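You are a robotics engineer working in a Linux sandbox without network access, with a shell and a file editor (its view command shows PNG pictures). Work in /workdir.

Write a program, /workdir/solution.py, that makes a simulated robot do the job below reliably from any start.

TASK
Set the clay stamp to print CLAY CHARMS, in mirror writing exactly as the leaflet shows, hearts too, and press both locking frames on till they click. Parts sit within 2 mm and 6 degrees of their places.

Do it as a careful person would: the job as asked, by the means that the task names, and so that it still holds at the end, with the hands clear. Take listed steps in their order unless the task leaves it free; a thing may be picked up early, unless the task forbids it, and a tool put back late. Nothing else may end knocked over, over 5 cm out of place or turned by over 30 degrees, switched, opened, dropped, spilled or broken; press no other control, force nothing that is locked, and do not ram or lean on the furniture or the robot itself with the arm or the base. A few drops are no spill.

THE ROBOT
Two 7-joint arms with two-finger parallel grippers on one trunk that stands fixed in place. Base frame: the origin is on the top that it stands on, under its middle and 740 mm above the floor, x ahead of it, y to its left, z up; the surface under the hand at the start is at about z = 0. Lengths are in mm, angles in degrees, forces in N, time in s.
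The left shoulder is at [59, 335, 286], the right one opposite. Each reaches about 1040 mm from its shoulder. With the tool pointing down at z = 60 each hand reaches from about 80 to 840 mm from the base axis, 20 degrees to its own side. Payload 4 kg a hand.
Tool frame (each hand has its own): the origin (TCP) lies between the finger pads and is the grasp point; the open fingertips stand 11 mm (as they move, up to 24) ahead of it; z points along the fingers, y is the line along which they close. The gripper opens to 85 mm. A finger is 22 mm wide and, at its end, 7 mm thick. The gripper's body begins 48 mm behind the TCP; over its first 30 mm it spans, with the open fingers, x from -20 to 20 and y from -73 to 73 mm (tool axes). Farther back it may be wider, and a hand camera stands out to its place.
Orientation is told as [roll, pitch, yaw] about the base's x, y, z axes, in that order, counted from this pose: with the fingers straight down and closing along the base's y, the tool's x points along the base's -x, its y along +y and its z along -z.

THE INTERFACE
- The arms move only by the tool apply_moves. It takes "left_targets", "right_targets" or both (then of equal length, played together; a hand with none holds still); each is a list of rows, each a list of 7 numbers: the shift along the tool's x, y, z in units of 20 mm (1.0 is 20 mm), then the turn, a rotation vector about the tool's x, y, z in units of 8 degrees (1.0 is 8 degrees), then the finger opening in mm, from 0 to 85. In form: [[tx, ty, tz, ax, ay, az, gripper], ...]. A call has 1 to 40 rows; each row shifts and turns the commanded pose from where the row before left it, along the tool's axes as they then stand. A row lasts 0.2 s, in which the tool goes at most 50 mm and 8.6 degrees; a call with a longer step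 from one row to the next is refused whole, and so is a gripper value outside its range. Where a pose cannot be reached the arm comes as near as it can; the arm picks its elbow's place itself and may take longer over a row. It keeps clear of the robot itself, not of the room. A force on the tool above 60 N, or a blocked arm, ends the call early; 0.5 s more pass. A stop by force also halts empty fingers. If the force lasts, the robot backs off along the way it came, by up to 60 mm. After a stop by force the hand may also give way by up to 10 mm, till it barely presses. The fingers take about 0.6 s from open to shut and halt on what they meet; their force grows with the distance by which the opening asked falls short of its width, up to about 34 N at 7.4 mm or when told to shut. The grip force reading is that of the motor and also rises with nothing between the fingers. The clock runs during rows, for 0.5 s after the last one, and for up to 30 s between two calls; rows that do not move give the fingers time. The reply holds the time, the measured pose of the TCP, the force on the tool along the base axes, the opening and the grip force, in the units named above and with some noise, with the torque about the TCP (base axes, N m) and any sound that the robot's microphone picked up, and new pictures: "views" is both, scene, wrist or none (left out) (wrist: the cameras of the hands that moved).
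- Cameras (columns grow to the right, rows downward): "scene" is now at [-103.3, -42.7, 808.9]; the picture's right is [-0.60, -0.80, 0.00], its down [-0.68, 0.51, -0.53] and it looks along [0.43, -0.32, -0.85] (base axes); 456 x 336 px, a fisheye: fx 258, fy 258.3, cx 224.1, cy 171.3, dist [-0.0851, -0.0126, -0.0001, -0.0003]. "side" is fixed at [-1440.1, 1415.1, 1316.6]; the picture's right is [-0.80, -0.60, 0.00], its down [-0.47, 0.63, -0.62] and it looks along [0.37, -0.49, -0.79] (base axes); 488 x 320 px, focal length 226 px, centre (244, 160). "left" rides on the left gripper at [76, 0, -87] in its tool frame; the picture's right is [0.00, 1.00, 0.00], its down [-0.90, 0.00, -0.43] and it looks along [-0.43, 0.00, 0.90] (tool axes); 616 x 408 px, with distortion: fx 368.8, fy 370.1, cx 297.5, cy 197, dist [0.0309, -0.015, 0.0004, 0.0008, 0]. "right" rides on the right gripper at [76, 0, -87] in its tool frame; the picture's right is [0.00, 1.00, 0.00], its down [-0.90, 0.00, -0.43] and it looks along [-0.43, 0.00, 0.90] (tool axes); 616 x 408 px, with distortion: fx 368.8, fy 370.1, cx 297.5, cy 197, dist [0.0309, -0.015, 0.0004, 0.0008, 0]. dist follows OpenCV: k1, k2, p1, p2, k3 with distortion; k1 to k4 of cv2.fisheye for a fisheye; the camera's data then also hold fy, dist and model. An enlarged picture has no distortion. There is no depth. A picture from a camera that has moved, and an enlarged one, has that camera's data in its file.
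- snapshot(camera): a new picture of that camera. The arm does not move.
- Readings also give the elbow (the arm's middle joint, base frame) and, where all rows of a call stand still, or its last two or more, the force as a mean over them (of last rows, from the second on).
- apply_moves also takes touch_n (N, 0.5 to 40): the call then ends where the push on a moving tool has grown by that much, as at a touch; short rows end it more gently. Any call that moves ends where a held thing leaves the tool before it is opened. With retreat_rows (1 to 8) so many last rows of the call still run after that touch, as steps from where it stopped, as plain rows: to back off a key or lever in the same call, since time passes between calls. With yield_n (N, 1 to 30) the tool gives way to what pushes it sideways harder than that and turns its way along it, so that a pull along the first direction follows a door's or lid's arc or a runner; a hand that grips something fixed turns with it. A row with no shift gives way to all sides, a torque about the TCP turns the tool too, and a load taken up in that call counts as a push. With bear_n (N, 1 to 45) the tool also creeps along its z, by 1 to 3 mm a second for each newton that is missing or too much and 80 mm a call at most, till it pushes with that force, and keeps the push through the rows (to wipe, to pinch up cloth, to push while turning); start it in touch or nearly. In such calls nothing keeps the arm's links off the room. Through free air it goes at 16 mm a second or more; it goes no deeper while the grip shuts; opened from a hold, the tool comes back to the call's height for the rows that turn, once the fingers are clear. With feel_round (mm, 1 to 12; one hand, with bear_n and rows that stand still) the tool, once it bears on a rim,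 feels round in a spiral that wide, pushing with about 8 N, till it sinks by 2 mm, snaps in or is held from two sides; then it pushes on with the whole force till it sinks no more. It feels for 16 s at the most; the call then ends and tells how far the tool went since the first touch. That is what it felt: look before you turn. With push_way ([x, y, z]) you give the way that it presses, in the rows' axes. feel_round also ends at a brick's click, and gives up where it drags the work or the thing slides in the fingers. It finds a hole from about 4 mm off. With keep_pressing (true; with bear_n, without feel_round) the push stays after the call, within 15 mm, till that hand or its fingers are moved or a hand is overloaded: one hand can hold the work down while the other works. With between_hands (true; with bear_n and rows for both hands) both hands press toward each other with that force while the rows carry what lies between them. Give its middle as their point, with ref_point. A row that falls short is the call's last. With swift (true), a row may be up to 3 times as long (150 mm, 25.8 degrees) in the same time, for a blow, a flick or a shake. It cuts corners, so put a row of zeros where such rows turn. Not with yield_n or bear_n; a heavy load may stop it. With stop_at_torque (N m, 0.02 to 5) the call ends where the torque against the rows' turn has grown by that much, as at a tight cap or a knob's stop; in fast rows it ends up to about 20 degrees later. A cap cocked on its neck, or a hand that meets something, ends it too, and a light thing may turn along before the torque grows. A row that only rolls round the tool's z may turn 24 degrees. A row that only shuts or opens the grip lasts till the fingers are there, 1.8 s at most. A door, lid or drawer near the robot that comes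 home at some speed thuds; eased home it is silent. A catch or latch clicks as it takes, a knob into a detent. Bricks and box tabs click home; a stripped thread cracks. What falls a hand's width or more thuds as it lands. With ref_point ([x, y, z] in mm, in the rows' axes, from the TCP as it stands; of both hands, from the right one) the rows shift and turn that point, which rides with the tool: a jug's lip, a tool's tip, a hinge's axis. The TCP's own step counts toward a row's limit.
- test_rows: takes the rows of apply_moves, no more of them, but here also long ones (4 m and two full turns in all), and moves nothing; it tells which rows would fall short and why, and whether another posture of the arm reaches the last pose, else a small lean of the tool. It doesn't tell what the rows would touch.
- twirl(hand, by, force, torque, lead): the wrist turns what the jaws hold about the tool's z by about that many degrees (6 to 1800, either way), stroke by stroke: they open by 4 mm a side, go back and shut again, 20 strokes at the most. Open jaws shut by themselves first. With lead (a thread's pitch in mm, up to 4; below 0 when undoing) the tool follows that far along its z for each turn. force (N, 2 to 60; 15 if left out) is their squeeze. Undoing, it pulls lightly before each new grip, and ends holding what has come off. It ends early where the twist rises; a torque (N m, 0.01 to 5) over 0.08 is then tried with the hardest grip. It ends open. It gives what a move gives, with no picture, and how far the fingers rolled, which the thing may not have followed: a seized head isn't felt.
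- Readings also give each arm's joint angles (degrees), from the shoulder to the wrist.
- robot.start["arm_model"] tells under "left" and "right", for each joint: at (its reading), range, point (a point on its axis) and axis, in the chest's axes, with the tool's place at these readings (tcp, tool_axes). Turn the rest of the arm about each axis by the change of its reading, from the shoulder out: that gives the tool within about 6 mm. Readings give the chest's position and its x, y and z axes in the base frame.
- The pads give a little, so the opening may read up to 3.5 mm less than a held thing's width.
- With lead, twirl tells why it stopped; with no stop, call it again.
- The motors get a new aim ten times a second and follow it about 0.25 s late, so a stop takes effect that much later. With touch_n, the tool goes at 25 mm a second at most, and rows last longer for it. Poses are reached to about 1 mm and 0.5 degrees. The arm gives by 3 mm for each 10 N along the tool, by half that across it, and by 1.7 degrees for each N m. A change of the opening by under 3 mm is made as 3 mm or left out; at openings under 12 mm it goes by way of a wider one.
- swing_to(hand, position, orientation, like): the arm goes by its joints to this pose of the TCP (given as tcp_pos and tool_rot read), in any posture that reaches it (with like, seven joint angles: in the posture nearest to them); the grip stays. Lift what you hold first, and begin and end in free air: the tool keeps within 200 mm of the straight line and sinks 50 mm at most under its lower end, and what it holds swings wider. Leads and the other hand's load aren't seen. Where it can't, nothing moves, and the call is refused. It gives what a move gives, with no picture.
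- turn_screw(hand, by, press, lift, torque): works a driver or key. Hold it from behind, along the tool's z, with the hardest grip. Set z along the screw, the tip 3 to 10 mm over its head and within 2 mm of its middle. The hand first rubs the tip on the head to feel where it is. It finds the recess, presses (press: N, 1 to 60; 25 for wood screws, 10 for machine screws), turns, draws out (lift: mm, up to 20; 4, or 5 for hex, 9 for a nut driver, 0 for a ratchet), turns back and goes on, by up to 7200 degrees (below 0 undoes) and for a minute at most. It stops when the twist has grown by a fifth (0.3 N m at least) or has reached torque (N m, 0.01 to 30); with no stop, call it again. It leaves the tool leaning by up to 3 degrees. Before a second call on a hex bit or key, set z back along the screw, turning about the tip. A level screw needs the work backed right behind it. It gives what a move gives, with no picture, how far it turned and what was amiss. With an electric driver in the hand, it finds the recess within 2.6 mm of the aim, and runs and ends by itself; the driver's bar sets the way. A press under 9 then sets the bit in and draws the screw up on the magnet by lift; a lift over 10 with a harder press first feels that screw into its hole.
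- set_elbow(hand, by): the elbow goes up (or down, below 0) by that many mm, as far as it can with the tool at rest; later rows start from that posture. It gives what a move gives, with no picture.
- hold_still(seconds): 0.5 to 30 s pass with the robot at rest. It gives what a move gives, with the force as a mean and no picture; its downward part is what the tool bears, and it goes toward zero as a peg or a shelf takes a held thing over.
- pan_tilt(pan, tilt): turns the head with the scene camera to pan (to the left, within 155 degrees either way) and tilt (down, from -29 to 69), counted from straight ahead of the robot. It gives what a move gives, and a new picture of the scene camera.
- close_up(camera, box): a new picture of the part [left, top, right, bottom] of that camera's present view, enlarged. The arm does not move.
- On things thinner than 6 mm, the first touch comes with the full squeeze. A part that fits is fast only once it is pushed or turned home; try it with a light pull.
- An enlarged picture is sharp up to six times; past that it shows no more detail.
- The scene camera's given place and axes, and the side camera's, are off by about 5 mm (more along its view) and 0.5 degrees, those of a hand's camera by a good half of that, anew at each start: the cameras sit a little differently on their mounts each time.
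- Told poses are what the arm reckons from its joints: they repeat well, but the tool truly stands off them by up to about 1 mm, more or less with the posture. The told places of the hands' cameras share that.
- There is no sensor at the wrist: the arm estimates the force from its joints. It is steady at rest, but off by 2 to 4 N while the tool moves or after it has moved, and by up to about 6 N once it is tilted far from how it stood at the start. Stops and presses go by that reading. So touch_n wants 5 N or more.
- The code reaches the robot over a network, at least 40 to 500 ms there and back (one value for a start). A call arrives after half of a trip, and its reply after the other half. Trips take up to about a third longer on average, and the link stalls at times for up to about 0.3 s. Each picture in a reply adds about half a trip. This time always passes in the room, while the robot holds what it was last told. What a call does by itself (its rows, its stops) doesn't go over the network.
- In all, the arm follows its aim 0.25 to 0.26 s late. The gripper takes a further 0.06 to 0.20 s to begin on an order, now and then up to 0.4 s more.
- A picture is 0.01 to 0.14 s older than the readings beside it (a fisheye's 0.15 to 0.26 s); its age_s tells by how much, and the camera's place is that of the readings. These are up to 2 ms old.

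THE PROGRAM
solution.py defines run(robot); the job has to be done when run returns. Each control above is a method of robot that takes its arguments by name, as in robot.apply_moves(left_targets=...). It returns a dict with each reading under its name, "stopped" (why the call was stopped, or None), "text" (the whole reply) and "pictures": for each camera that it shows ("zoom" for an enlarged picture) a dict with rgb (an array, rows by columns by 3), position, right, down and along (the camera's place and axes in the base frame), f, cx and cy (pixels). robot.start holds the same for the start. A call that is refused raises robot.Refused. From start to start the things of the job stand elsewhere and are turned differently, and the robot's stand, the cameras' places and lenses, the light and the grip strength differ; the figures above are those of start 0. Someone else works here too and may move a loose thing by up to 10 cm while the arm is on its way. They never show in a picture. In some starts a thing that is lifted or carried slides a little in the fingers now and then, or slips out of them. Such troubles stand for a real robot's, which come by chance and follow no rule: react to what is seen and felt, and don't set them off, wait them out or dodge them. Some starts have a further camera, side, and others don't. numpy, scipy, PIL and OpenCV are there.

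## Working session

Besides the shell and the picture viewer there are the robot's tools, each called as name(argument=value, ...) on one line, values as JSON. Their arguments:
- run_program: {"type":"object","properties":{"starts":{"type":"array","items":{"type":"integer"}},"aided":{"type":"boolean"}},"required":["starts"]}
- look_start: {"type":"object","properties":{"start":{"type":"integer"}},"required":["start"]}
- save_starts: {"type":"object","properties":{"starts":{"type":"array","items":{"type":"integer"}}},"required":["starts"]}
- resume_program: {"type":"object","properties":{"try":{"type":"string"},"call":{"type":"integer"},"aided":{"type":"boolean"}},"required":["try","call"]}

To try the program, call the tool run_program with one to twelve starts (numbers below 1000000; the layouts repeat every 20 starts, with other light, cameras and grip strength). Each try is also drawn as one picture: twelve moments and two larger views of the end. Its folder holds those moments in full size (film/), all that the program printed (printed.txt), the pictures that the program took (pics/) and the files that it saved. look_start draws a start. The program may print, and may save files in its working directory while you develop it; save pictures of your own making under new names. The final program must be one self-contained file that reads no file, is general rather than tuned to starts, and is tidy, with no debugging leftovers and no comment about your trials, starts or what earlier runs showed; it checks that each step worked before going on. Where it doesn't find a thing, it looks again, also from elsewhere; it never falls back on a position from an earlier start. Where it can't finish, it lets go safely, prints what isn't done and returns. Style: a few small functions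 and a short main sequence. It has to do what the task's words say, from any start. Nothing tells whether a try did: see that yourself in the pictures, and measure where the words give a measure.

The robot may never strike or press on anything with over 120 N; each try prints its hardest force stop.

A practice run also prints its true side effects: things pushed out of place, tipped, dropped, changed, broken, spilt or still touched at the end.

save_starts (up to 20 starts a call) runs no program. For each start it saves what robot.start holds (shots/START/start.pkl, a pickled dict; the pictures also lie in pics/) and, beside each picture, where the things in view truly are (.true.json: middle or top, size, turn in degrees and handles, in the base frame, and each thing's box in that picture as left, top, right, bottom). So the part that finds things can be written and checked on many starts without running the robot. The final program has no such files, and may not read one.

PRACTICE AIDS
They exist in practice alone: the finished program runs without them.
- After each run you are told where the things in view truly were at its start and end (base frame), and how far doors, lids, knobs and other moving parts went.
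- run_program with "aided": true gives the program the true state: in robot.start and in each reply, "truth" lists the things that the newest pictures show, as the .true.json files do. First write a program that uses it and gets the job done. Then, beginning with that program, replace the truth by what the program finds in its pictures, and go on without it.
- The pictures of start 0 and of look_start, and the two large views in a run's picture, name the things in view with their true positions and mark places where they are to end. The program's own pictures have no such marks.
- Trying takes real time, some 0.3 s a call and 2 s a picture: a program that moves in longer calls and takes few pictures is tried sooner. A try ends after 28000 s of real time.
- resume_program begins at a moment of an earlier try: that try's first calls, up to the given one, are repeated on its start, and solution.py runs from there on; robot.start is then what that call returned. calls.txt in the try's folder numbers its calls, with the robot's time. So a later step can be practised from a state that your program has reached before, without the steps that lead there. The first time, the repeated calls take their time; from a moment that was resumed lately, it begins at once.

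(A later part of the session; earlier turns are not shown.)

```bash
cd /workdir && cat build.py && cat src/a_geom.py src/b_parts.py src/c_view.py
```

```text
import sys,glob,os
# usage: build.py letters [extra files...]
letters=sys.argv[1]
out=''.join(open(f).read() for f in sorted(glob.glob('/workdir/src/*.py')) if letters=='all' or os.path.basename(f)[0] in letters)
for f in sys.argv[2:]: out+='\n\n'+open(f).read()
open('/workdir/solution.py','w').write(out)
print(len(out.splitlines()),'lines')
import collections
import functools
import itertools

import cv2
import numpy as np
from scipy.optimize import differential_evolution, least_squares
from scipy.spatial import ConvexHull
from scipy.spatial.transform import Rotation


# ---------------------------------------------------------------- poses (4 x 4, mm and degrees)

def pose(at=(0, 0, 0), turn=(0, 0, 0)):
    """A pose from a place and a rotation vector in degrees or a rotation matrix."""
    T = np.eye(4)
    T[:3, 3] = at
    T[:3, :3] = turn if np.ndim(turn) == 2 else cv2.Rodrigues(np.radians(np.array(turn, float)))[0]
    return T


def apply(T, points):
    return np.asarray(points, float) @ T[:3, :3].T + T[:3, 3]


def twist(A, B):
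    """The shift and the turn that lead from A to B, in A's axes."""
    D = np.linalg.inv(A) @ B
    return np.r_[D[:3, 3], Rotation.from_matrix(D[:3, :3]).as_rotvec(degrees=True)]


def gap(A, B):
    return np.linalg.norm(A[:3, 3] - B[:3, 3])


def angle(A, B):
    return np.degrees(np.arccos(np.clip(((A[:3, :3] * B[:3, :3]).sum() - 1) / 2, -1, 1)))


def raised(T, dz):
    return pose((0, 0, dz)) @ T


def heading(T):
    return np.degrees(np.arctan2(T[1, 0] - T[0, 1], T[0, 0] + T[1, 1]))


def tilt(T):
    return np.degrees(np.arccos(np.clip(T[2, 2], -1, 1)))


def level(T, z):
    return pose((T[0, 3], T[1, 3], z), (0, 0, heading(T)))


def rectangle(hx, hy, z, x=0, y=0):
    return [(x + a * hx, y + b * hy, z) for a, b in ((-1, -1), (1, -1), (1, 1), (-1, 1))]


class Solid:
    """A convex body: its corners, its face planes and its edges with the faces beside them."""

    def __init__(self, *rings):
        self.corners = np.array(list(itertools.chain(*rings)), float)
        self.planes = np.unique(ConvexHull(self.corners).equations.round(6), axis=0)
        on = np.abs(self.corners @ self.planes[:, :3].T + self.planes[:, 3]) < 1e-3
        self.edges = [(self.corners[i], self.corners[j])
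                      for i, j in itertools.combinations(range(len(on)), 2) if (on[i] & on[j]).sum() == 2]

    def distance(self, points):
        """How far the points lie outside (a lower bound), negative inside."""
        return (points @ self.planes[:, :3].T + self.planes[:, 3]).max(-1)

    def skin(self, spacing):
        """Points on the edges and under the faces, about that far apart."""
        low, high = self.corners.min(0), self.corners.max(0)
        grid = np.stack(np.meshgrid(*(np.arange(a, b, spacing) for a, b in zip(low, high))), -1).reshape(-1, 3)
        lines = [np.linspace(a, b, int(np.linalg.norm(b - a) / spacing) + 2) for a, b in self.edges]
        return np.concatenate([grid[np.abs(self.distance(grid) + spacing / 2) <= spacing / 2], *lines])

    def hides(self, points, eye, margin=-0.03):
        """Which of the points the body, grown by the margin, hides from the eye."""
        start = points @ self.planes[:, :3].T + self.planes[:, 3] - margin
        slope = (eye - points) @ self.planes[:, :3].T
        cross = -start / np.where(np.abs(slope) < 1e-9, 1e-9, slope)
        enter = np.where(slope < 0, cross, 0).max(1)
        leave = np.where(slope >= 0, cross, 1).min(1)
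        return np.maximum(enter, 0) < np.minimum(leave, 1)


def box(hx, hy, z0, z1, x=0, y=0):
    return Solid(rectangle(hx, hy, z0, x, y), rectangle(hx, hy, z1, x, y))


def loop(points):
    return list(zip(points, points[1:] + points[:1]))


class Shape:
    """What a part looks like: sample points on its edges, and the solids that hide them."""

    def __init__(self, edges, solids, spacing):
        self.solids, points, ways = solids, [], []
        for a, b in np.array(edges, float):
            length = np.linalg.norm(b - a)
            n = int(length / spacing + 0.3)
            points += [a + (b - a) * (i + 1) / (n + 1) for i in range(n)]
            ways += [(b - a) / length] * n
        self.points, self.ways = np.array(points), np.array(ways)


# ---------------------------------------------------------------- the parts, each with its origin under its middle

TABLE_Z, BOARD_Z, PLATE_THICK, POCKET_DEPTH = 0.0, 9.0, 18.0, 10.0
PITCH, ROW_Y, PIN_X = 23.5, 26.0, 79.25

# The leaflet's view from above, upper row first, from left to right; "*" is a heart.
LAYOUT = ("*YALC*", "SMRAHC")
SLOTS = list(itertools.product(range(2), range(6)))
SYMMETRIC = "HS"

FOOT = Solid(rectangle(8.8, 11.3, 0), rectangle(10, 12.5, 1.2), rectangle(10, 12.5, 10))
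BODY = Solid(rectangle(10, 9.5, 10), rectangle(10, 9.5, 24.8), rectangle(8.8, 8.3, 26))
STAMP = Shape(FOOT.edges + BODY.edges, [FOOT, BODY], 2.0)
HEAD = box(10, 9.5, 10, 28)
STAMP_CORNERS = np.concatenate([FOOT.corners, BODY.corners])
STAMP_MIDDLE = np.array([0, 0, 14.0])

PLATE_BULK = box(90, 52, 0, PLATE_THICK)
PLATE = Shape(loop(rectangle(90, 52, PLATE_THICK))
              + [e for y in (-ROW_Y, ROW_Y) for e in loop(rectangle(70.25, 14, PLATE_THICK, 0, y))], [], 2.5)
PLATE_ENDS = Shape([((s * x, y - h, PLATE_THICK), (s * x, y + h, PLATE_THICK))
                    for s in (-1, 1) for x, y, h in ((90, 0, 52), (70.25, ROW_Y, 14), (70.25, -ROW_Y, 14))], [], 2.5)
PINS = [box(3, 3, PLATE_THICK, PLATE_THICK + 8, x, y) for x in (-PIN_X, PIN_X) for y in (-ROW_Y, ROW_Y)]

FRAME_BULK = box(87.25, 16, 0, 10)
FRAME = Shape(FRAME_BULK.edges + box(70.25, 10.4, 0, 10).edges,
              [b for s in (-1, 1) for b in (box(87.25, 2.8, 0, 10, 0, 13.2 * s), box(8.5, 16, 0, 10, 78.75 * s))], 2.5)
FRAME_CORNERS = np.array([solid.corners for solid in FRAME.solids])

BOARD_BULK = box(400, 150, 0, BOARD_Z)
BOARD = Shape(loop(rectangle(400, 150, BOARD_Z)), [], 10)

# The mirrored letters as strokes of 2.5 mm, and the heart's outline.
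STROKES = {
    "A": [[(-5.4, -5.9), (0, 5.9), (5.4, -5.9)], [(-3.5, -1.8), (3.5, -1.8)]],
    "C": [[(-4.6, 4.3), (-1.5, 5.8), (1.6, 5.6), (4.2, 3.4), (5.1, 0), (4.2, -3.4), (1.6, -5.6), (-1.5, -5.8),
           (-4.6, -4.3)]],
    "E": [[(-4.3, 5.9), (4.3, 5.9), (4.3, -5.9), (-4.3, -5.9)], [(4.3, 0), (-2.5, 0)]],
    "H": [[(-4.6, -5.9), (-4.6, 5.9)], [(4.6, -5.9), (4.6, 5.9)], [(-4.6, 0), (4.6, 0)]],
    "L": [[(3.9, 5.9), (3.9, -5.9), (-4.6, -5.9)]],
    "M": [[(-5.4, -5.9), (-5.4, 5.9), (0, -1.7), (5.4, 5.9), (5.4, -5.9)]],
    "R": [[(4.3, -5.9), (4.3, 5.9), (-1.3, 5.9), (-3.7, 4.8), (-4.5, 2.7), (-3.6, 0.8), (-1.2, -0.3), (4.3, -0.3)],
          [(-0.3, -0.3), (-4.9, -5.9)]],
    "S": [[(-4.2, 4.3), (-1.6, 5.7), (1.3, 5.8), (3.8, 4.4), (4.5, 2.6), (2.8, 0.6), (-2.8, -0.6), (-4.5, -2.6),
           (-3.8, -4.4), (-1.3, -5.8), (1.6, -5.7), (4.2, -4.3)]],
    "T": [[(-5.4, 5.9), (5.4, 5.9)], [(0, 5.9), (0, -5.9)]],
    "Y": [[(-5.4, 5.9), (0, 0), (5.4, 5.9)], [(0, 0), (0, -5.9)]],
    "*": [[(0, 3.4), (1.5, 5.5), (3.3, 6), (5.3, 5.3), (6.6, 3), (6.3, 1), (4.8, -1.2), (1.2, -4.5), (0, -6.4),
           (-1.2, -4.5), (-4.8, -1.2), (-6.3, 1), (-6.6, 3), (-5.3, 5.3), (-3.3, 6), (-1.5, 5.5)]],
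}


# ---------------------------------------------------------------- pictures and edge fitting

class View:
    """An undistorted picture with its camera; `clear` marks the pixels that the fingers leave free."""

    def __init__(self, picture, mount):
        self.rgb = np.asarray(picture["rgb"], np.float32)
        self.log = np.log(cv2.GaussianBlur(self.rgb, (0, 0), 0.7) + 12)
        axes = np.column_stack([picture[k] for k in ("right", "down", "along")])
        self.told = pose(picture["position"], Rotation.from_matrix(axes).as_matrix())
        self.f, self.centre = picture["f"], np.array([picture["cx"], picture["cy"]]) - 0.5
        self.clear = np.pad(np.ones(np.subtract(self.rgb.shape[:2], 8), np.uint8), 4)
        self.mount(mount)

    def mount(self, mount):
        self.pose = self.told @ mount
        self.eye = self.pose[:3, 3]

    def project(self, points):
        c = (points - self.eye) @ self.pose[:3, :3]
        return c[..., :2] / np.maximum(c[..., 2:], 1) * self.f + self.centre

    def locate(self, pixels, z):
        """Where the pixels' rays meet the height z."""
        xy = (np.asarray(pixels, float) - self.centre) / self.f
        rays = np.concatenate([xy, np.ones_like(xy[..., :1])], -1) @ self.pose[:3, :3].T
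        return self.eye + rays * (z - self.eye[2]) / np.minimum(rays[..., 2:], -1e-3)

    def scale(self, point):
        """Pixels to the millimetre at a point."""
        return self.f / max((point - self.eye) @ self.pose[:3, 2], 20)

    def cover(self, points):
        """Marks the outline of the points as hidden."""
        outline = cv2.convexHull(np.clip(self.project(points), -9000, 9000).round().astype(np.int32))
        cv2.fillConvexPoly(self.clear, outline, 0)
        cv2.polylines(self.clear, [outline], True, 0, int(self.f / 45))

    def shows(self, points, blinds=()):
        """Which points are in sight; `blinds` are (pose, solid) pairs that may stand in the way."""
        seen = sample(self.clear, self.project(points)) > 0
        for T, solid in blinds:
            back = np.linalg.inv(T)
            seen &= ~solid.hides(apply(back, points), apply(back, self.eye), 0.7)
        return seen


def sample(image, uv):
    """The image at pixel positions of any array shape."""
    flat = np.asarray(uv, np.float32).reshape(-1, 2)
    flat = np.pad(flat, ((0, -len(flat) % 1024), (0, 0))).reshape(-1, 1024, 2)
    out = cv2.remap(image, flat, None, cv2.INTER_LINEAR, borderMode=cv2.BORDER_REPLICATE)
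    return out.reshape(-1, *image.shape[2:])[:uv[..., 0].size].reshape(*uv.shape[:-1], *image.shape[2:])


def visible_edges(view, shape, T, blinds=()):
    """The edge samples in sight, with their pixels and the normals of the edges there."""
    eye = apply(np.linalg.inv(T), view.eye)
    seen = view.shows(apply(T, shape.points), blinds)
    for solid in shape.solids:
        seen &= ~solid.hides(shape.points, eye)
    points = shape.points[seen]
    uv = view.project(apply(T, points))
    along = view.project(apply(T, points + shape.ways[seen] * 0.5)) - uv
    along /= np.maximum(np.linalg.norm(along, axis=1, keepdims=True), 1e-6)
    return points, uv, along[:, ::-1] * (1, -1)


def edge_offsets(view, uv, normal, reach, spread):
    """For each sample, how far along its normal the likeliest colour step lies, and how clear it is."""
    steps = np.arange(-int(reach) - 2, int(reach) + 3)
    across = uv[:, None] + normal[:, None] * steps[:, None]
    along = normal[:, ::-1] * (1, -1)
    profile = sum(sample(view.log, across + along[:, None] * s * spread) for s in (-1, -0.5, 0, 0.5, 1)) / 5
    slope = np.linalg.norm(profile[:, 2:] - profile[:, :-2], axis=2) / 2
    before, here, after = slope[:, :-2], slope[:, 1:-1], slope[:, 2:]
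    clear = np.where((here >= before) & (here > after), here ** 2 / (here ** 2 + 0.03 ** 2), 0)
    offset = steps[2:-2] + 0.5 * (after - before) / np.maximum(2 * here - before - after, 1e-6)
    best = (clear * here ** 0.25 * np.exp(-2 * (offset / reach) ** 2)).argmax(1)[:, None]
    return np.take_along_axis(offset, best, 1)[:, 0], np.take_along_axis(clear, best, 1)[:, 0]


def fit(views, shape, T, reaches, free=(50, 50, 50, 30, 30, 30), blinds=()):
    """Moves a shape till its edges lie on the pictures' edges, searching `reaches` mm in turn.

    `free` is how far each of its six freedoms is expected to go. Returns the pose and the
    share of the visible edge samples that found an edge.
    """
    prior, stiff = T, np.diag(1 / np.square(free))
    for reach in reaches:
        rows, misses, weights, widths = [], [], [], []
        for view in views:
            points, uv, normal = visible_edges(view, shape, T, blinds)
            if len(points) < 12:
                continue
            scale = view.scale(apply(T, points.mean(0)))
            width = max(reach * scale, 2.0)
            offset, clear = edge_offsets(view, uv, normal, width, min(0.6 * scale, 4))
            moved = [view.project(apply(T @ pose(d[:3], d[3:]), points)) for d in np.eye(6) * 0.01]
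            rows.append(np.stack([((m - uv) * normal).sum(1) * 100 for m in moved], 1))
            misses.append(offset), weights.append(clear), widths.append(np.full(len(uv), width))
        if not rows:
            return T, 0.0
        J, miss, clear, width = map(np.concatenate, (rows, misses, weights, widths))
        step, off = np.zeros(6), twist(prior, T)
        for soft in (0.7, 0.45, 0.3, 0.25):
            w = clear / (1 + ((miss - J @ step) / (soft * width)) ** 2) ** 2 / width ** 2
            step = np.linalg.solve(J.T @ (J * w[:, None]) + stiff, J.T @ (w * miss) - stiff @ off)
        T = T @ pose(step[:3], step[3:])
    return T, float(np.mean(clear * (np.abs(miss - J @ step) < 0.4 * width)))


def best_fit(views, shape, guesses, *args, **options):
    return max((fit(views, shape, T, *args, **options) for T in guesses), key=lambda found: found[1])


def shifted(T, xs, ys=(0,), zs=(0,)):
    return [T @ pose(shift) for shift in itertools.product(xs, ys, zs)]
```

```bash
cd /workdir && cat src/d_hand.py src/e_find.py
```

```text
# ---------------------------------------------------------------- the working (left) hand

DOWN = pose(turn=(0, 180, 0))
CAMERA = pose((76, 0, -87), (0, -25.5, 0)) @ pose(turn=(0, 0, 90))
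SHOULDER, UPPER_ARM, FOREARM, WRIST = np.array([59.0, 335.0, 286.0]), 421.0, 314.5, 309.5
NEAREST, FARTHEST = 268.0, 724.0
CLEAR_Z = 58.0


class Trouble(Exception):
    """A step did not go as planned."""


def tip(opening):
    """How far the fingertips stand ahead of the TCP."""
    return 11.4 + 54.3 * (np.sqrt(1 - ((opening / 2 - 5) / 57.15) ** 2) - 0.755)


@functools.lru_cache(None)
def finger_solids(opening):
    z, y, solids = tip(opening), opening / 2, []
    for s in (-1, 1):
        solids += [box(11, 3.5, z - 38, z, 0, s * (y + 3.5)),
                   Solid(rectangle(7, 2, z - 11, 0, s * (y + 8)), rectangle(8, 6, z - 18, 0, s * (y + 10)),
                         rectangle(8, 9, z - 40, 0, s * (y + 11))),
                   Solid(rectangle(19, 7, z - 41, 0, s * (y + 8)), rectangle(20, 12, -68, 0, s * 15)),
                   Solid(rectangle(8, 7, z - 40, 0, s * (y + 27)), rectangle(8, 12, z - 80, 0, s * (y * 0.4 + 46)))]
    return solids


@functools.lru_cache(None)
def hand_points(opening):
    """Points on the fingers, their linkage, the gripper's body, the wrist and the camera."""
    body = [box(20, 58 + 0.18 * opening, -80, -48), box(40, 60, -150, -78), box(47, 47, -350, -150),
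            Solid(rectangle(26, 26, -72, 76), rectangle(45, 26, -130, 60))]
    return np.concatenate([s.skin(5) for s in finger_solids(opening)] + [s.skin(14) for s in body])


def backed(T, mm=45):
    return T @ pose((0, 0, -mm))


def leaflet_height(xy, corner):
    """A generous bound on the height of the leaflet, which leans away from its near corner."""
    return np.where(xy[..., 0] > corner[0] - 10, np.clip(1.5 * (corner[1] + 8 - xy[..., 1]), 0, 290), 0)


def posture(T):
    """The arm's joint angles for a tool pose, with the elbow up."""
    wrist = apply(T, (0, 0, -WRIST)) - SHOULDER
    d = np.clip(np.linalg.norm(wrist), 120, UPPER_ARM + FOREARM - 1)
    azimuth, rise = np.arctan2(wrist[1], wrist[0]), np.arctan2(wrist[2], np.hypot(*wrist[:2]))
    q2 = np.pi / 2 - rise - np.arccos((UPPER_ARM ** 2 + d ** 2 - FOREARM ** 2) / (2 * UPPER_ARM * d))
    q4 = np.arccos((d ** 2 - UPPER_ARM ** 2 - FOREARM ** 2) / (2 * UPPER_ARM * FOREARM))
    forearm = pose(turn=(0, 0, np.degrees(azimuth))) @ pose(turn=(0, np.degrees(q2 + q4), 0))
    R = forearm[:3, :3].T @ T[:3, :3]
    q5, q6, q7 = np.arctan2(R[1, 2], R[0, 2]), np.arccos(np.clip(R[2, 2], -1, 1)), np.arctan2(-R[2, 1], R[2, 0])
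    return np.degrees([-azimuth, q2, 0, q4, q5, q6, q7])


def reachable(T):
    """Whether the arm holds this pose with room in every joint."""
    if not NEAREST <= np.linalg.norm(apply(T, (0, 0, -WRIST)) - SHOULDER) <= FARTHEST:
        return False
    q = posture(T)
    return abs(q[4]) < 110 and 16 < q[5] < 108 and abs(q[6]) < 160


def pulled_in(T):
    """The pose, shifted level with the table till the wrist is within the arm's range."""
    wrist = apply(T, (0, 0, -WRIST)) - SHOULDER
    radius = np.hypot(*wrist[:2])
    low, high = (np.sqrt(max(r ** 2 - wrist[2] ** 2, 1)) for r in (NEAREST, FARTHEST))
    return pose((*(wrist[:2] * (np.clip(radius, low, high) / radius - 1)), 0)) @ T


def off_mast(T):
    """The pose, shifted away from the head's mast till the hand can spin freely."""
    return pose((*(T[:2, 3] * max(0, 140 / np.hypot(*T[:2, 3]) - 1)), 0)) @ T


def tool_pose(at, spin, lean=(0, 0, 0)):
    return pose(at, lean) @ pose(turn=(0, 0, spin)) @ DOWN


def line(start, goal, step=40.0):
    """Poses along the straight way, each a row apart."""
    d = twist(start, goal)
    n = int(max(1, np.ceil(np.linalg.norm(d[:3]) / step), np.ceil(np.linalg.norm(d[3:]) / 8)))
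    return [start @ pose(d[:3] * i / n, d[3:] * i / n) for i in range(1, n + 1)]


def told_pose(reply, side):
    turn = Rotation.from_euler("xyz", reply[side + "_tool_rot"], degrees=True).as_matrix()
    return pose(reply[side + "_tcp_pos"], turn) @ DOWN


def tool_at(start, side, joints):
    """The tool's pose at these joint angles."""
    model = start["arm_model"][side]
    T = pose(start["chest position"], np.array(start["chest axes"]).T)
    for now, then, point, axis in zip(joints, model["at"], model["point"], model["axis"]):
        T = T @ pose(point, np.multiply(axis, now - then)) @ pose(np.negative(point))
    return T @ pose(model["tcp"], np.array(model["tool_axes"]).T)


Load = collections.namedtuple("Load", "shape grasp width home")


class Hand:
    """Moves the left hand, keeps its readings and takes its pictures."""

    def __init__(self, robot):
        self.robot, self.mount, self.opening, self.load = robot, np.eye(4), 85, None
        self.clear_z, self.leaflet, self.heard, self.misses = CLEAR_Z, (np.inf, 0), "", []
        self.read(robot.start)
        self.aim, self.trust = self.tool, 1

    def read(self, reply):
        self.reply, self.tool, self.width = reply, told_pose(reply, "left"), reply["left_grip_width"]
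        self.heard += str(reply.get("heard") or "")

    def follow(self, path, still=0, **options):
        """Plays the poses as rows. Returns whether the last one was reached."""
        rows = []
        for T in path + [path[-1] if path else self.aim] * still:
            rows.append([*(twist(self.aim, T) / (20, 20, 20, 8, 8, 8)).tolist(), float(self.opening)])
            self.aim = T
        self.read(self.robot.apply_moves(left_targets=rows, views="none", **options))
        if self.reply["stopped"] or "short by" in self.reply["text"] or "bear_n" in options:
            self.aim, self.trust = self.tool, 1
            return False
        return True

    def glide(self, path):
        """Moves through free air, where the readings also tell what the arm is really aiming at."""
        for part in np.array_split(path, len(path) // 12 + 1):
            self.mind_elbow()
            if not self.follow(list(part), still=1):
                raise Trouble(self.reply["stopped"] or "a pose was out of reach")
        self.trust = min(self.trust + 1, 8)
        drift = twist(self.aim, self.tool)
        drift /= self.trust if np.abs(drift).max() < 2 else 1.3
        self.aim = self.aim @ pose(drift[:3], drift[3:])

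    def mind_elbow(self):
        """Keeps the elbow up, wherever the hand has room for that."""
        if abs(self.reply["left_joint angles"][2]) > 28 and gap(self.lifted(self.aim), self.aim) < 3:
            self.read(self.robot.set_elbow(hand="left", by=300))

    def feel(self, goal, force):
        """Goes straight to the goal, slowly, and stops at a touch. Returns whether it got there."""
        return self.follow(line(self.aim, goal, max(4, gap(self.aim, goal) / 36)), touch_n=force)

    def press(self, force, **options):
        """Pushes straight down."""
        self.follow([], still=5, bear_n=force, push_way=(-self.aim[2, :3]).tolist(), **options)

    def grip(self, opening):
        """Sets the fingers and waits till they are there."""
        self.opening = opening
        self.follow([], still=2)

    def holds(self):
        return bool(self.load) and self.width > 0.6 * self.load.width

    def lifted(self, T):
        """The pose, raised till the hand and its load pass over everything on the table."""
        points = apply(T, hand_points(max(self.opening, 20)))
        if self.load:
            points = np.concatenate([points, apply(T @ np.linalg.inv(self.load.grasp), self.load.shape.points)])
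        floor = np.maximum(self.clear_z, leaflet_height(points, self.leaflet) + 10)
        return raised(T, max(0, (floor - points[:, 2]).max()))

    def rise(self):
        high = pulled_in(self.lifted(self.aim))
        if gap(self.aim, high) > 1:
            self.glide(line(self.aim, high, 20))

    def travel(self, goal, opening=None):
        """Up, across and down to the goal. A long way across turns every joint evenly."""
        self.rise()
        self.opening = self.opening if opening is None else opening
        path, end = [self.aim], pulled_in(self.lifted(goal))
        if gap(self.aim, end) > 70 or angle(self.aim, end) > 10:
            first, last = np.array(self.reply["left_joint angles"]), posture(end)
            for joints in np.linspace(first, last, int(np.abs(last - first).max() / 6) + 2)[1:-1]:
                T = tool_at(self.robot.start, "left", joints)
                path += line(path[-1], pulled_in(self.lifted(off_mast(T))), 48)
        self.glide(path[1:] + line(path[-1], end, 25) + line(end, goal, 20))

    def hover(self, goal, opening=None):
        """Travels as near to the goal as the arm's range and the things below allow."""
        self.travel(pulled_in(self.lifted(goal)), opening)

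    def look(self, at=None, half=None):
        """A picture from the hand: all of its view, or `half` mm around a point."""
        left, top, right, bottom = 0, 0, 616, 408
        if at is not None:
            own = self.robot.start["pictures"]["left"]
            c = apply(np.linalg.inv(self.tool @ CAMERA @ self.mount), at)
            depth = max(c[2], 50)
            h = np.clip(half * own["f"] / depth, 35, 204)
            u = np.clip(own["cx"] + own["f"] * c[0] / depth, 1.5 * h, right - 1.5 * h)
            v = np.clip(own["cy"] + own["f"] * c[1] / depth, h, bottom - h)
            left, top, right, bottom = (int(round(x)) for x in (u - 1.5 * h, v - h, u + 1.5 * h, v + h))
        picture = self.robot.close_up(camera="left", box=[left, top, right, bottom])["pictures"]["zoom"]
        view = View(picture, self.mount)
        view.tool = view.told @ np.linalg.inv(CAMERA)
        for solid in finger_solids(round(self.width)):
            view.cover(apply(view.tool, solid.corners))
        return view


def park_right_arm(robot):
    """Raises the right hand high above the work, turning the elbow no farther outward."""
    reply, here = robot.start, told_pose(robot.start, "right")
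    if here[1, 3] < -240:
        path = [here] + line(here, pose((0, -220 - here[1, 3], 30)) @ here, 25)
        rows = [[*(twist(a, b) / (20, 20, 20, 8, 8, 8)).tolist(), 85.0] for a, b in zip(path, path[1:])]
        reply = robot.apply_moves(right_targets=rows, views="none")
    joints = [0.0, 8.0, -12.0, 35.0, 0.0, 50.0, reply["right_joint angles"][6]]
    T = tool_at(robot.start, "right", joints)
    angles = Rotation.from_matrix((T @ DOWN)[:3, :3]).as_euler("xyz", degrees=True)
    robot.swing_to(hand="right", position=T[:3, 3].tolist(), orientation=angles.tolist(), like=joints)


# ---------------------------------------------------------------- finding things in pictures

AREA_LOW, AREA_HIGH = np.array([0, -390]), np.array([1080, 400])
CELLS = np.mgrid[AREA_LOW[0]:AREA_HIGH[0]:2, AREA_LOW[1]:AREA_HIGH[1]:2].transpose(1, 2, 0).astype(float)

# Warmth (log of red over blue) beside that of the grey table.
CREAM, TAN = 0.16, 0.5


def warmth(log):
    return log[..., 0] - log[..., 2]


def ramp(x, zero, one):
    return np.clip((x - zero) / (one - zero), 0, 1).astype(np.float32)


def top_view(views, z):
    """The plane at height z in log colours, each cell from the steepest view of it; nan where unseen."""
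    points = np.dstack([CELLS, np.full(CELLS.shape[:2], z)])
    out, nearest = np.full(points.shape, np.nan, np.float32), np.full(points.shape[:2], np.inf)
    for view in views:
        distance = np.linalg.norm(CELLS - view.eye[:2], axis=2)
        better = view.shows(points) & (distance < nearest)
        out[better], nearest[better] = sample(view.log, view.project(points[better])), distance[better]
    return out


def best_place(likeness, rings, turns):
    """The place and turn at which nested rectangles (half sizes and weight) match a map best."""
    n = int(np.hypot(*rings[0][:2]) / 2) + 1
    grid, best = np.mgrid[-n:n + 1, -n:n + 1].transpose(1, 2, 0) * 2.0, []
    for turn in turns:
        x, y = np.abs(grid @ pose(turn=(0, 0, turn))[:2, :2]).transpose(2, 0, 1)
        kernel = np.zeros(x.shape, np.float32)
        for hx, hy, weight in rings:
            kernel[(x <= hx) & (y <= hy)] = weight
        kernel /= np.where(kernel > 0, kernel[kernel > 0].sum(), -kernel[kernel < 0].sum())
        score = cv2.filter2D(np.nan_to_num(likeness), -1, kernel, borderType=cv2.BORDER_CONSTANT)
        best.append((score.max(), turn, *CELLS.reshape(-1, 2)[score.argmax()]))
    score, turn, x, y = max(best)
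    return pose((x, y, 0), (0, 0, turn)), score


def covered(xy, T, hx, hy):
    """Which places lie under a rectangle."""
    return (np.abs((xy - T[:2, 3]) @ level(T, 0)[:2, :2]) < (hx, hy)).all(-1)


def boardlike(top, grey):
    return ramp(np.abs(warmth(top) - grey - TAN), 0.3, 0.12)


def find_board(views, grey):
    T, score = best_place(boardlike(top_view(views, BOARD_Z), grey), [(416, 166, -1), (400, 150, 1), (380, 130, 0)],
                          np.arange(-20, 21, 2))
    if score < 0.3:
        raise Trouble("the board is not in sight")
    return level(fit(views, BOARD, T, (10, 6, 4, 3), (30, 30, 0.1, 0.01, 0.01, 5))[0], TABLE_Z)


def find_leaflet(views, grey):
    """The corner of the leaflet's easel that is nearest to the work; the easel lies beyond and right of it."""
    top = top_view(views, TABLE_Z)
    white = (top[..., 1] > np.nanmedian(top[..., 1]) + 0.18) & (np.abs(warmth(top) - grey - 0.06) < 0.06)
    white &= (CELLS[..., 0] > 300) & (CELLS[..., 1] < -150)
    white = cv2.morphologyEx(white.astype(np.uint8), cv2.MORPH_OPEN, np.ones((3, 3)))
    _, labels, stats, _ = cv2.connectedComponentsWithStats(white)
    paper = CELLS[white.astype(bool) & (np.maximum(*stats[:, 2:4].T) > 40)[labels]]
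    return np.array([paper[:, 0].min(), paper[:, 1].max()]) if len(paper) else (np.inf, 0)


def find_plate(views, grey, turn):
    """The plate's rough pose, turned by less than a right angle from the given heading."""
    top = top_view(views, BOARD_Z + PLATE_THICK)
    T, score = best_place(1 - boardlike(top, grey), [(102, 64, -1), (90, 52, 1)], turn + np.arange(-90, 90, 4))
    if score < 0.3:
        raise Trouble("the plate is not in sight")
    return raised(T, BOARD_Z)


def orangeness(log, grey):
    return ramp(warmth(log) - grey, 0.62, 0.8) * ramp(log[..., 0] - log[..., 1], 0.3, 0.45)


def find_frames(views, grey, taken, floor):
    """The rough poses of the frames that lie outside the taken cells, each as if flat on the floor at its place."""
    orange, frames = orangeness(top_view(views, BOARD_Z + 6), grey), []
    orange[taken] = 0
    for _ in range(2):
        T, score = best_place(orange, [(97, 25, -1), (87, 16, 1), (68, 8, 0)], np.arange(-90, 90, 2))
        orange[covered(CELLS, T, 95, 23)] = 0
        if score > 0.25:
            ray = min((view.eye - T[:3, 3] for view in views), key=np.linalg.norm)
            T = pose(ray / ray[2] * (floor(T[:3, 3]) - BOARD_Z)) @ raised(T, BOARD_Z)
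            frames.append(best_fit(views, FRAME, shifted(T, (-3, 3), (-2, 0, 2)), (3, 3, 2, 2), (9, 9, 1, 1, 3, 4))[0])
    return frames


def frame_outline(view, T):
    """The pixels that a frame covers, at half size."""
    image = np.zeros(view.clear[::2, ::2].shape, np.float32)
    for corners in np.clip(view.project(apply(T, FRAME_CORNERS)), -9000, 9000):
        cv2.fillConvexPoly(image, cv2.convexHull((corners * 8).astype(np.int32)), 1, shift=4)
    return image


def examine_frame(views, rough, grey, others, blinds):
    """The pose and fit of a frame that lies or leans near a rough pose: by its colour first, then by its edges."""
    def placed(d):
        turn = Rotation.from_euler("xyz", d[3:], degrees=True).as_matrix()
        return level(rough, BOARD_Z + 5) @ pose(d[:3], turn) @ pose((0, 0, -5))

    def votes(view):
        free = view.clear[::2, ::2] * np.prod([1 - frame_outline(view, T) for T in others], 0, np.float32)
        return (cv2.GaussianBlur(orangeness(view.log[::2, ::2], grey), (0, 0), 1.5) - 0.4) * free

    def misfit(d):
        return -sum(np.vdot(frame_outline(view, placed(d)), vote) for view, vote in voted)

    voted = [(view, votes(view)) for view in views]
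    bounds = [(-25, 25), (-25, 25), (-10, 50), (-100, 100), (-25, 25), (-12, 12)]
    searches = [differential_evolution(misfit, bounds, popsize=10, recombination=0.95, seed=seed, polish=False)
                for seed in range(3)]
    T = placed(min(searches, key=lambda search: search.fun).x)
    return best_fit(views, FRAME, shifted(T, (-2, 0, 2), (0,), (-2, 0, 2)), (2, 1.5, 1, 1), (4, 4, 4, 4, 3, 3), blinds)


def stamp_spots(views, grey, board, taken):
    """Places on the table where something of about a stamp's size shows a body's cream or a foot's pale tan."""
    def blurred(image, cells):
        return cv2.GaussianBlur(image.astype(np.float32), (0, 0), cells)

    top, spots = top_view(views, 28), []
    warm, tan = warmth(top) - grey, boardlike(top, grey)
    bright = top[..., 1] - np.nanmedian(top[..., 1][tan > 0.5])
    body = ramp(bright, 0.15, 0.4) * ramp(np.abs(warm - CREAM - 0.02), 0.15, 0.08)
    pale = np.nan_to_num(bright * tan).clip(0)
    off_table = blurred((warm > 0.1) & ~covered(CELLS, board, 420, 170), 10) > 0.4
    likeness = np.fmax(body, ramp(pale - blurred(pale, 15), 0.18, 0.33)) * ~(taken | off_table)
    for _ in range(30):
        score = blurred(likeness, 3)
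        if score.max() < 0.17:
            break
        spots.append(np.r_[CELLS.reshape(-1, 2)[score.argmax()], 28])
        likeness[np.linalg.norm(CELLS - spots[-1][:2], axis=2) < 16] = 0
    return spots
```

```bash
cd /workdir && cat src/f_stamp.py src/g_plan.py
```

```text
# ---------------------------------------------------------------- reading stamps

Stamp = collections.namedtuple("Stamp", "pose glyph")

LEVELS = np.array([TABLE_Z, BOARD_Z, BOARD_Z + PLATE_THICK - POCKET_DEPTH, BOARD_Z + PLATE_THICK])
UPRIGHT, LYING = [(0, 0, 0)], [(0, 90, 0), (101.5, 0, 0), (0, -90, 0), (-101.5, 0, 0)]
TIPPED = [(18, 0, 0), (-18, 0, 0), (0, 15, 0), (0, -15, 0)]
TUMBLES = [(0, 0), (180, 0), *itertools.product((20, 45, 70, 95, 120), range(0, 180, 30))]


def middle(T):
    return apply(T, STAMP_MIDDLE)


def settled(T):
    """Where a stamp that is let go ends up: one that is only tipped drops onto its foot."""
    return level(T, apply(T, STAMP_CORNERS)[:, 2].min()) if tilt(T) < 25 else T


@functools.lru_cache(None)
def glyph_image(glyph):
    """A stamp's top at 2 pixels to the millimetre, rows along its x and columns along its y."""
    image = np.full((36 * 8, 34 * 8), 255, np.uint8)
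    lines = [np.round(np.array(stroke)[:, ::-1] * 16 + (135.5, 143.5)).astype(np.int32) for stroke in STROKES[glyph]]
    if glyph == "*":
        cv2.fillPoly(image, lines, 0)
    cv2.polylines(image, lines, False, 0, 4 if glyph == "*" else 42)
    return cv2.GaussianBlur(cv2.resize(image, (34, 36), interpolation=cv2.INTER_AREA).astype(np.float32), (0, 0), 1)


def raised_glyph(glyph, slant):
    """The glyph with the dark sides of its 2 mm relief, as a ray of that slope (x and y to z) sees them."""
    return np.min([cv2.getRectSubPix(glyph_image(glyph), (34, 36), (16.5 + s * slant[1], 17.5 + s * slant[0]))
                   for s in (-2, 0, 2)], 0)


def read_glyph(view, T, turns, reach):
    """The glyph, pose and score that match a stamp's top best, within `reach` mm of T and at one of the turns."""
    n, best = int(2 * reach), []
    grid = np.mgrid[-17.5 - n:18 + n, -16.5 - n:17 + n, 54:55].reshape(3, 36 + 2 * n, -1).transpose(1, 2, 0) / 2
    shade = 0.68 * np.percentile(sample(view.rgb[..., 1], view.project(apply(T, grid))), 97)
    green = cv2.GaussianBlur(np.minimum(view.rgb[..., 1], np.float32(shade)), (0, 0), 0.3 * view.scale(T[:3, 3]))
    for turn in turns:
        turned = T @ pose(turn=(0, 0, turn))
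        patch = sample(green, view.project(apply(turned, grid)))
        ray = apply(np.linalg.inv(turned), view.eye) - (0, 0, 27)
        slant = ray[:2] / max(ray[2], 0.3 * np.linalg.norm(ray))
        for glyph in STROKES:
            match = cv2.matchTemplate(patch, raised_glyph(glyph, slant), cv2.TM_CCOEFF_NORMED)
            _, score, _, (y, x) = cv2.minMaxLoc(match)
            best.append((score, glyph, turn, (x - n) / 2, (y - n) / 2))
    score, glyph, turn, x, y = max(best)
    return glyph, T @ pose(turn=(0, 0, turn)) @ pose((x, y, 0)), score


def face_points(solid, chosen):
    """Points spread over a solid's big faces, with their normals."""
    out = []
    for plane in solid.planes[np.abs(solid.planes[:, :3]).max(1) > 0.99]:
        corners = solid.corners[np.abs(solid.corners @ plane[:3] + plane[3]) < 1e-3]
        if chosen(plane):
            out += [np.r_[corners.mean(0) * (1 - k) + c * k, plane[:3]] for c in corners for k in (0.35, 0.75)]
    return np.array(out)


FACES = [(CREAM, face_points(BODY, lambda plane: abs(plane[2]) < 0.5)),
         (TAN, face_points(FOOT, lambda plane: plane[2] < 0.5))]


def colour_match(view, T, grey, shifts=np.zeros((1, 2))):
    """How well the faces in sight show the body's and the foot's colours, for each shift in the picture.

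    The score stays near a middling value where hardly any of these faces is in sight.
    """
    total, count = 2.1, 3.0
    for colour, faces in FACES:
        points = apply(T, faces[:, :3])
        facing = ((faces[:, 3:] @ T[:3, :3].T) * (view.eye - points)).sum(1) / np.linalg.norm(view.eye - points[0])
        seen = warmth(sample(view.log, view.project(points)[:, None] + shifts)) - grey
        total = total + np.maximum(facing, 0) @ ramp(np.abs(seen - colour - 0.02), 0.17, 0.08)
        count += np.maximum(facing, 0).sum()
    return total / count


def tumbled_guesses(view, at, grey):
    """The likeliest ways for a stamp to lie near a point, by edges and colours."""
    scale, guesses = view.scale(at), []
    shifts = np.mgrid[-12:13:2, -12:13:2].reshape(2, -1).T * scale
    smooth = cv2.GaussianBlur(view.log, (0, 0), 0.7 * scale)
    slopes = np.dstack([cv2.Sobel(smooth, -1, *d) * scale / 8 for d in ((1, 0), (0, 1))])
    for (lean, roll), spin in itertools.product(TUMBLES, range(0, 360, 15)):
        T = pose(at, Rotation.from_euler("ZXZ", (spin, lean, roll), degrees=True).as_matrix()) @ pose(-STAMP_MIDDLE)
        _, uv, normal = visible_edges(view, STAMP, T)
        if len(uv) > 30:
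            g = sample(slopes[..., [1, 4]], uv[::2, None] + shifts)
            across = np.abs((g * normal[::2, None]).sum(2))
            edges = (across ** 2 / (np.linalg.norm(g, axis=2) ** 2 + 0.03 ** 2)).mean(0)
            score = edges + 0.5 * colour_match(view, T, grey, shifts)
            shift = view.pose[:3, :2] @ shifts[score.argmax()] / scale
            guesses.append((score.max(), len(guesses), pose(shift) @ T))
    return [T for _, _, T in sorted(guesses, reverse=True)[:12]]


def glyph_match(view, T):
    """A gain if the stamp's top faces the camera and shows a glyph there, a loss if it shows none."""
    to_eye = view.eye - middle(T)
    return read_glyph(view, T, (0, 180), 0.5)[2] - 0.75 if T[:3, 2] @ to_eye > 0.5 * np.linalg.norm(to_eye) else 0


def examine(views, at, grey, blinds):
    """The stamp near a point, or None. Its glyph is None unless it stands upright. A second view tells its depth."""
    view = views[0]

    def likeliest(views, guesses, reaches):
        tries = [fit(views, STAMP, T, reaches, (9, 9, 9, 15, 15, 15), blinds) for T in guesses]
        tries = [(T, quality + glyph_match(views[-1], T)) for T, quality in tries]
        return max(tries, key=lambda found: found[1] + 0.5 * colour_match(view, found[0], grey)[0])

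    _, T, _ = read_glyph(view, pose(at - STAMP_MIDDLE), range(0, 360, 6), 13)
    T, quality = likeliest([view], [T @ pose(turn=(0, 0, a)) for a in (-10, 0, 10)], (2.5, 2, 1.5, 1, 0.7, 0.5))
    if quality < 0.8:
        T, quality = likeliest([view], [T, *tumbled_guesses(view, at, grey)], (3, 2.5, 2, 1.5, 1, 0.7, 0.5))
    if quality > 0.5 and len(views) > 1:
        along_ray = [pose((middle(T) - view.eye) * k) @ T for k in np.linspace(-0.15, 0.15, 21)]
        T, quality = likeliest(views, along_ray, (1.5, 1.2, 1.2))
    if quality < 0.55:
        return None
    if tilt(T) > 8:
        return Stamp(T, None)
    glyph, read, score = read_glyph(view, T, (0, 180), 1.5)
    return Stamp(pose(T[:3, 3], read[:3, :3]), glyph if score > 0.8 else None)


# ---------------------------------------------------------------- choosing grasps

Grasp = collections.namedtuple("Grasp", "pose width cost")
Plan = collections.namedtuple("Plan", "cost grasp opening target")

CROWDING = {8: 0.0, 5: 0.1, 3: 0.4, 2: 1.0, 1: 2.5}

# Holds on a frame: the y and z of the fingertips, the roll of the tool, the width between the pads,
# and how far from the frame's middle they may lie.
ACROSS, BY_AN_END = ((0, 3.4, 0, 32, 50),), ((0, 3.4, 0, 32, 85),)
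BY_A_BAR = tuple((side * y, z, side * roll, width, 55) for side in (-1, 1)
                 for y, z, roll, width in ((13.2, 3.4, 0, 6), (12.6, 6.3, -15, 6), (10, 5, -90, 10)))


class Terrain:
    """The height of everything on the table, a cell to the millimetre, grown by the margins of CROWDING."""

    def __init__(self, bodies, leaflet, misses):
        self.misses = misses
        self.xy = np.mgrid[AREA_LOW[0]:AREA_HIGH[0], AREA_LOW[1]:AREA_HIGH[1]].transpose(1, 2, 0)
        height = np.zeros(self.xy.shape[:2], np.float32)
        for corners in sorted((apply(T, solid.corners) for T, solid in bodies), key=lambda c: c[:, 2].max()):
            outline = cv2.convexHull(((corners[:, :2] - AREA_LOW)[:, ::-1] * 16).round().astype(np.int32))
            cv2.fillConvexPoly(height, outline, corners[:, 2].max(), shift=4)
        for (x, y), radius, top in (((0, 0), 55, 90), ((0, 0), 22, 900), ((40, 335), 90, 300), ((40, -335), 90, 300)):
            cv2.circle(height, (int(y - AREA_LOW[1]), int(x - AREA_LOW[0])), radius, top, -1)
        height[:, 0] = 900
        self.height = np.maximum(height, leaflet_height(self.xy, leaflet)).astype(np.float32)
        self.grown = {m: cv2.dilate(self.height, cv2.getStructuringElement(cv2.MORPH_ELLIPSE, (2 * m - 1,) * 2))
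                      for m in CROWDING}

    def over(self, points, margin, room):
        """Whether all points lie by `room` above what is within `margin` of them."""
        i, j = np.clip((points[:, :2] - AREA_LOW).round().astype(int), 0, np.subtract(self.height.shape, 1)).T
        return (points[:, 2] > self.grown[margin][i, j] + room).all()

    def crowding(self, T, opening):
        """What it costs to hold the hand there: more where it is tight or has missed, infinite where it can't be."""
        points = apply(T, hand_points(opening))
        if points[:, 2].min() < TABLE_Z + 2.5:
            return np.inf
        cost = next((c for margin, c in CROWDING.items() if self.over(points, margin, 2.5)), np.inf)
        if cost == np.inf or not reachable(T) or not reachable(backed(T)):
            return np.inf
        return cost + 1.4 * sum(gap(T, miss) < 15 and angle(T, miss) < 25 for miss in self.misses)

    def free_spots(self, near):
        """Roomy, flat places on the way between the given poses: three that the hand reaches well, one far out."""
        floor = np.minimum(self.height, BOARD_Z + 1).round()
        flat = (floor <= BOARD_Z) & (cv2.morphologyEx(floor, cv2.MORPH_GRADIENT, np.ones((3, 3))) == 0)
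        room = cv2.distanceTransform(flat.astype(np.uint8), cv2.DIST_L2, 5)[::5, ::5]
        xy, spots = self.xy[::5, ::5], []
        score = np.minimum(room, 55) - 0.03 * sum(np.linalg.norm(xy - T[:2, 3], axis=2) for T in near)
        score[np.abs(xy[..., 1]) > 200] = -np.inf
        for radius, leeway in ((530, 100), (530, 100), (530, 100), (740, 40)):
            ring = np.abs(np.linalg.norm(xy - SHOULDER[:2], axis=2) - radius) < leeway
            i, j = np.unravel_index(np.where(ring, score, -np.inf).argmax(), score.shape)
            spots.append(np.r_[xy[i, j], floor[5 * i, 5 * j]])
            score[np.linalg.norm(xy - xy[i, j], axis=2) < 100] = -np.inf
        return spots

    def stages(self, spots, corners, rests, cost=0):
        """The (cost, pose) ways to rest a part on the spots, best not leaning along the arm."""
        found = []
        for (k, spot), spin, rest in itertools.product(enumerate(spots), range(0, 360, 30), rests):
            T = pose(spot, (0, 0, spin)) @ pose(turn=rest) @ pose(-corners.mean(0))
            T = raised(T, spot[2] - apply(T, corners)[:, 2].min())
            found.append((cost + 0.2 * k + 0.005 * abs(T[:2, 2] @ (T[:2, 3] - SHOULDER[:2])), T))
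        return found


@functools.lru_cache(None)
def stamp_grasps(most_lean, least_area, spins=(0, 90, 180, 270)):
    """Tool poses in a stamp's axes at which the pads lie on two sides or edges of its body and miss its foot."""
    side, grasps = np.mgrid[-9.5:10, 0:1, 0.5:25].reshape(3, -1).T, []
    for lean, depth, slide in itertools.product(range(-most_lean, most_lean + 1, 10), (-3, 0, 3, 6), range(-8, 9, 2)):
        G = pose((0, 0, 19)) @ DOWN @ pose(turn=(0, lean, 0)) @ pose((slide, 0, depth - tip(19)))
        x, _, z = apply(np.linalg.inv(G), side).T
        touched = side[(np.abs(x) < 11) & (z < tip(19)), 2]
        area = (touched > 10).sum()
        for spin in spins:
            if area >= least_area and (spin % 180 == 90 or touched.min() > 12):
                cost = max(0, 1 - area / 220) * 1.5 + 0.01 * abs(slide) + (0.05 if spin % 180 else 0)
                width = round(np.abs(pose(turn=(0, 0, spin))[:2, 1]) @ (20, 19))
                grasps.append(Grasp(pose(turn=(0, 0, spin)) @ G, width, cost))
    return grasps


@functools.lru_cache(None)
def stamp_pinches():
    """Tool poses in a stamp's axes that take it by any two opposite faces or edges, from any side."""
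    skin, grasps = np.concatenate([FOOT.skin(1.5), HEAD.skin(1.5)]), []
    for way in set(itertools.product((-20, 0, 20), (-22, 0, 22), (-26, 0, 26))) - {(0, 0, 0)}:
        across = pose(STAMP_MIDDLE, Rotation.align_vectors([way], [(0, 1, 0)])[0].as_matrix())
        for roll, slide, depth in itertools.product(range(0, 360, 15), range(-9, 10, 3), (-5, -2, 1, 5)):
            G = across @ pose(turn=(0, roll, 0)) @ pose((slide, 0, depth))
            points = apply(np.linalg.inv(G), skin)
            points = points[(np.abs(points[:, 0]) < 11) & (points[:, 2] < 0)]
            sides = [points[s * points[:, 1] > (s * points[:, 1]).max() - 0.7] for s in (-1, 1)]
            span, touch = sides[1].mean(0) - sides[0].mean(0), min(map(len, sides))
            if touch >= 5 and np.hypot(span[0], span[2]) < 0.25 * span[1]:
                width = round(np.ptp(points[:, 1]))
                G = backed(G @ pose((0, sides[0][:, 1].mean() + span[1] / 2, 0)), tip(width))
                grasps.append(Grasp(G, width, 20 / touch + 0.03 * abs(slide)))
    return grasps


@functools.lru_cache(None)
def frame_grasps(holds):
    """Tool poses in a frame's axes for these holds, best a little toward the camera's end."""
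    grasps = []
    for (y, z, roll, width, far), spin, lean in itertools.product(holds, (0, 180), range(-24, 25, 8)):
        for slide in range(-far, far + 1, 10):
            G = pose((slide, y, z), (roll, 0, 0)) @ pose((0, 0, 11 * abs(np.sin(np.radians(lean))))) @ DOWN
            G = pose(turn=(0, 0, spin)) @ backed(G @ pose(turn=(0, lean, 0)), tip(width))
            grasps.append(Grasp(G, width, abs(slide + 10) / 40 + abs(lean) / 16 + bool(roll)))
    return grasps


def best_plan(terrain, tool, thing, grasps, targets, worst):
    """The cheapest way to take a thing and set it on one of the (cost, pose) targets, or None."""
    def effort(T, before):
        lean = tilt(T @ DOWN)
        return (lean / 50) ** 2 + angle(T, before) / 600 if lean < 66 else np.inf

    best = Plan(np.inf, None, None, None)
    for cost, grasp in sorted(((g.cost + effort(thing @ g.pose, tool), g) for g in grasps), key=lambda c: c[0]):
        if cost >= best.cost:
            break
        pick = thing @ grasp.pose
        crowding, opening = min((terrain.crowding(pick, grasp.width + more) + extra, grasp.width + more)
                                for more, extra in ((12, 0), (7, 0.3)))
        if crowding > worst:
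            continue
        ranked = [(cost + crowding + extra + effort(T @ grasp.pose, pick), T) for extra, T in targets]
        for total, target in sorted(ranked, key=lambda c: c[0]):
            if total >= best.cost:
                break
            crowding = terrain.crowding(target @ grasp.pose, grasp.width)
            if crowding <= worst:
                crowding = max(crowding, terrain.crowding(target @ grasp.pose, grasp.width + 8))
            if crowding <= worst and total + crowding < best.cost:
                best = Plan(total + crowding, grasp, opening, target)
    return best if best.grasp else None


def first_plan(terrain, tool, thing, options):
    """The plan for the first of the (targets, grasps) options that has one, a roomy one before a tight one."""
    for worst, (targets, grasps) in itertools.product((1.3, 3), options):
        plan = best_plan(terrain, tool, thing, grasps, targets, worst) if targets else None
        if plan:
            return plan, targets is options[0][0]
    raise Trouble("a part can't be reached")
```

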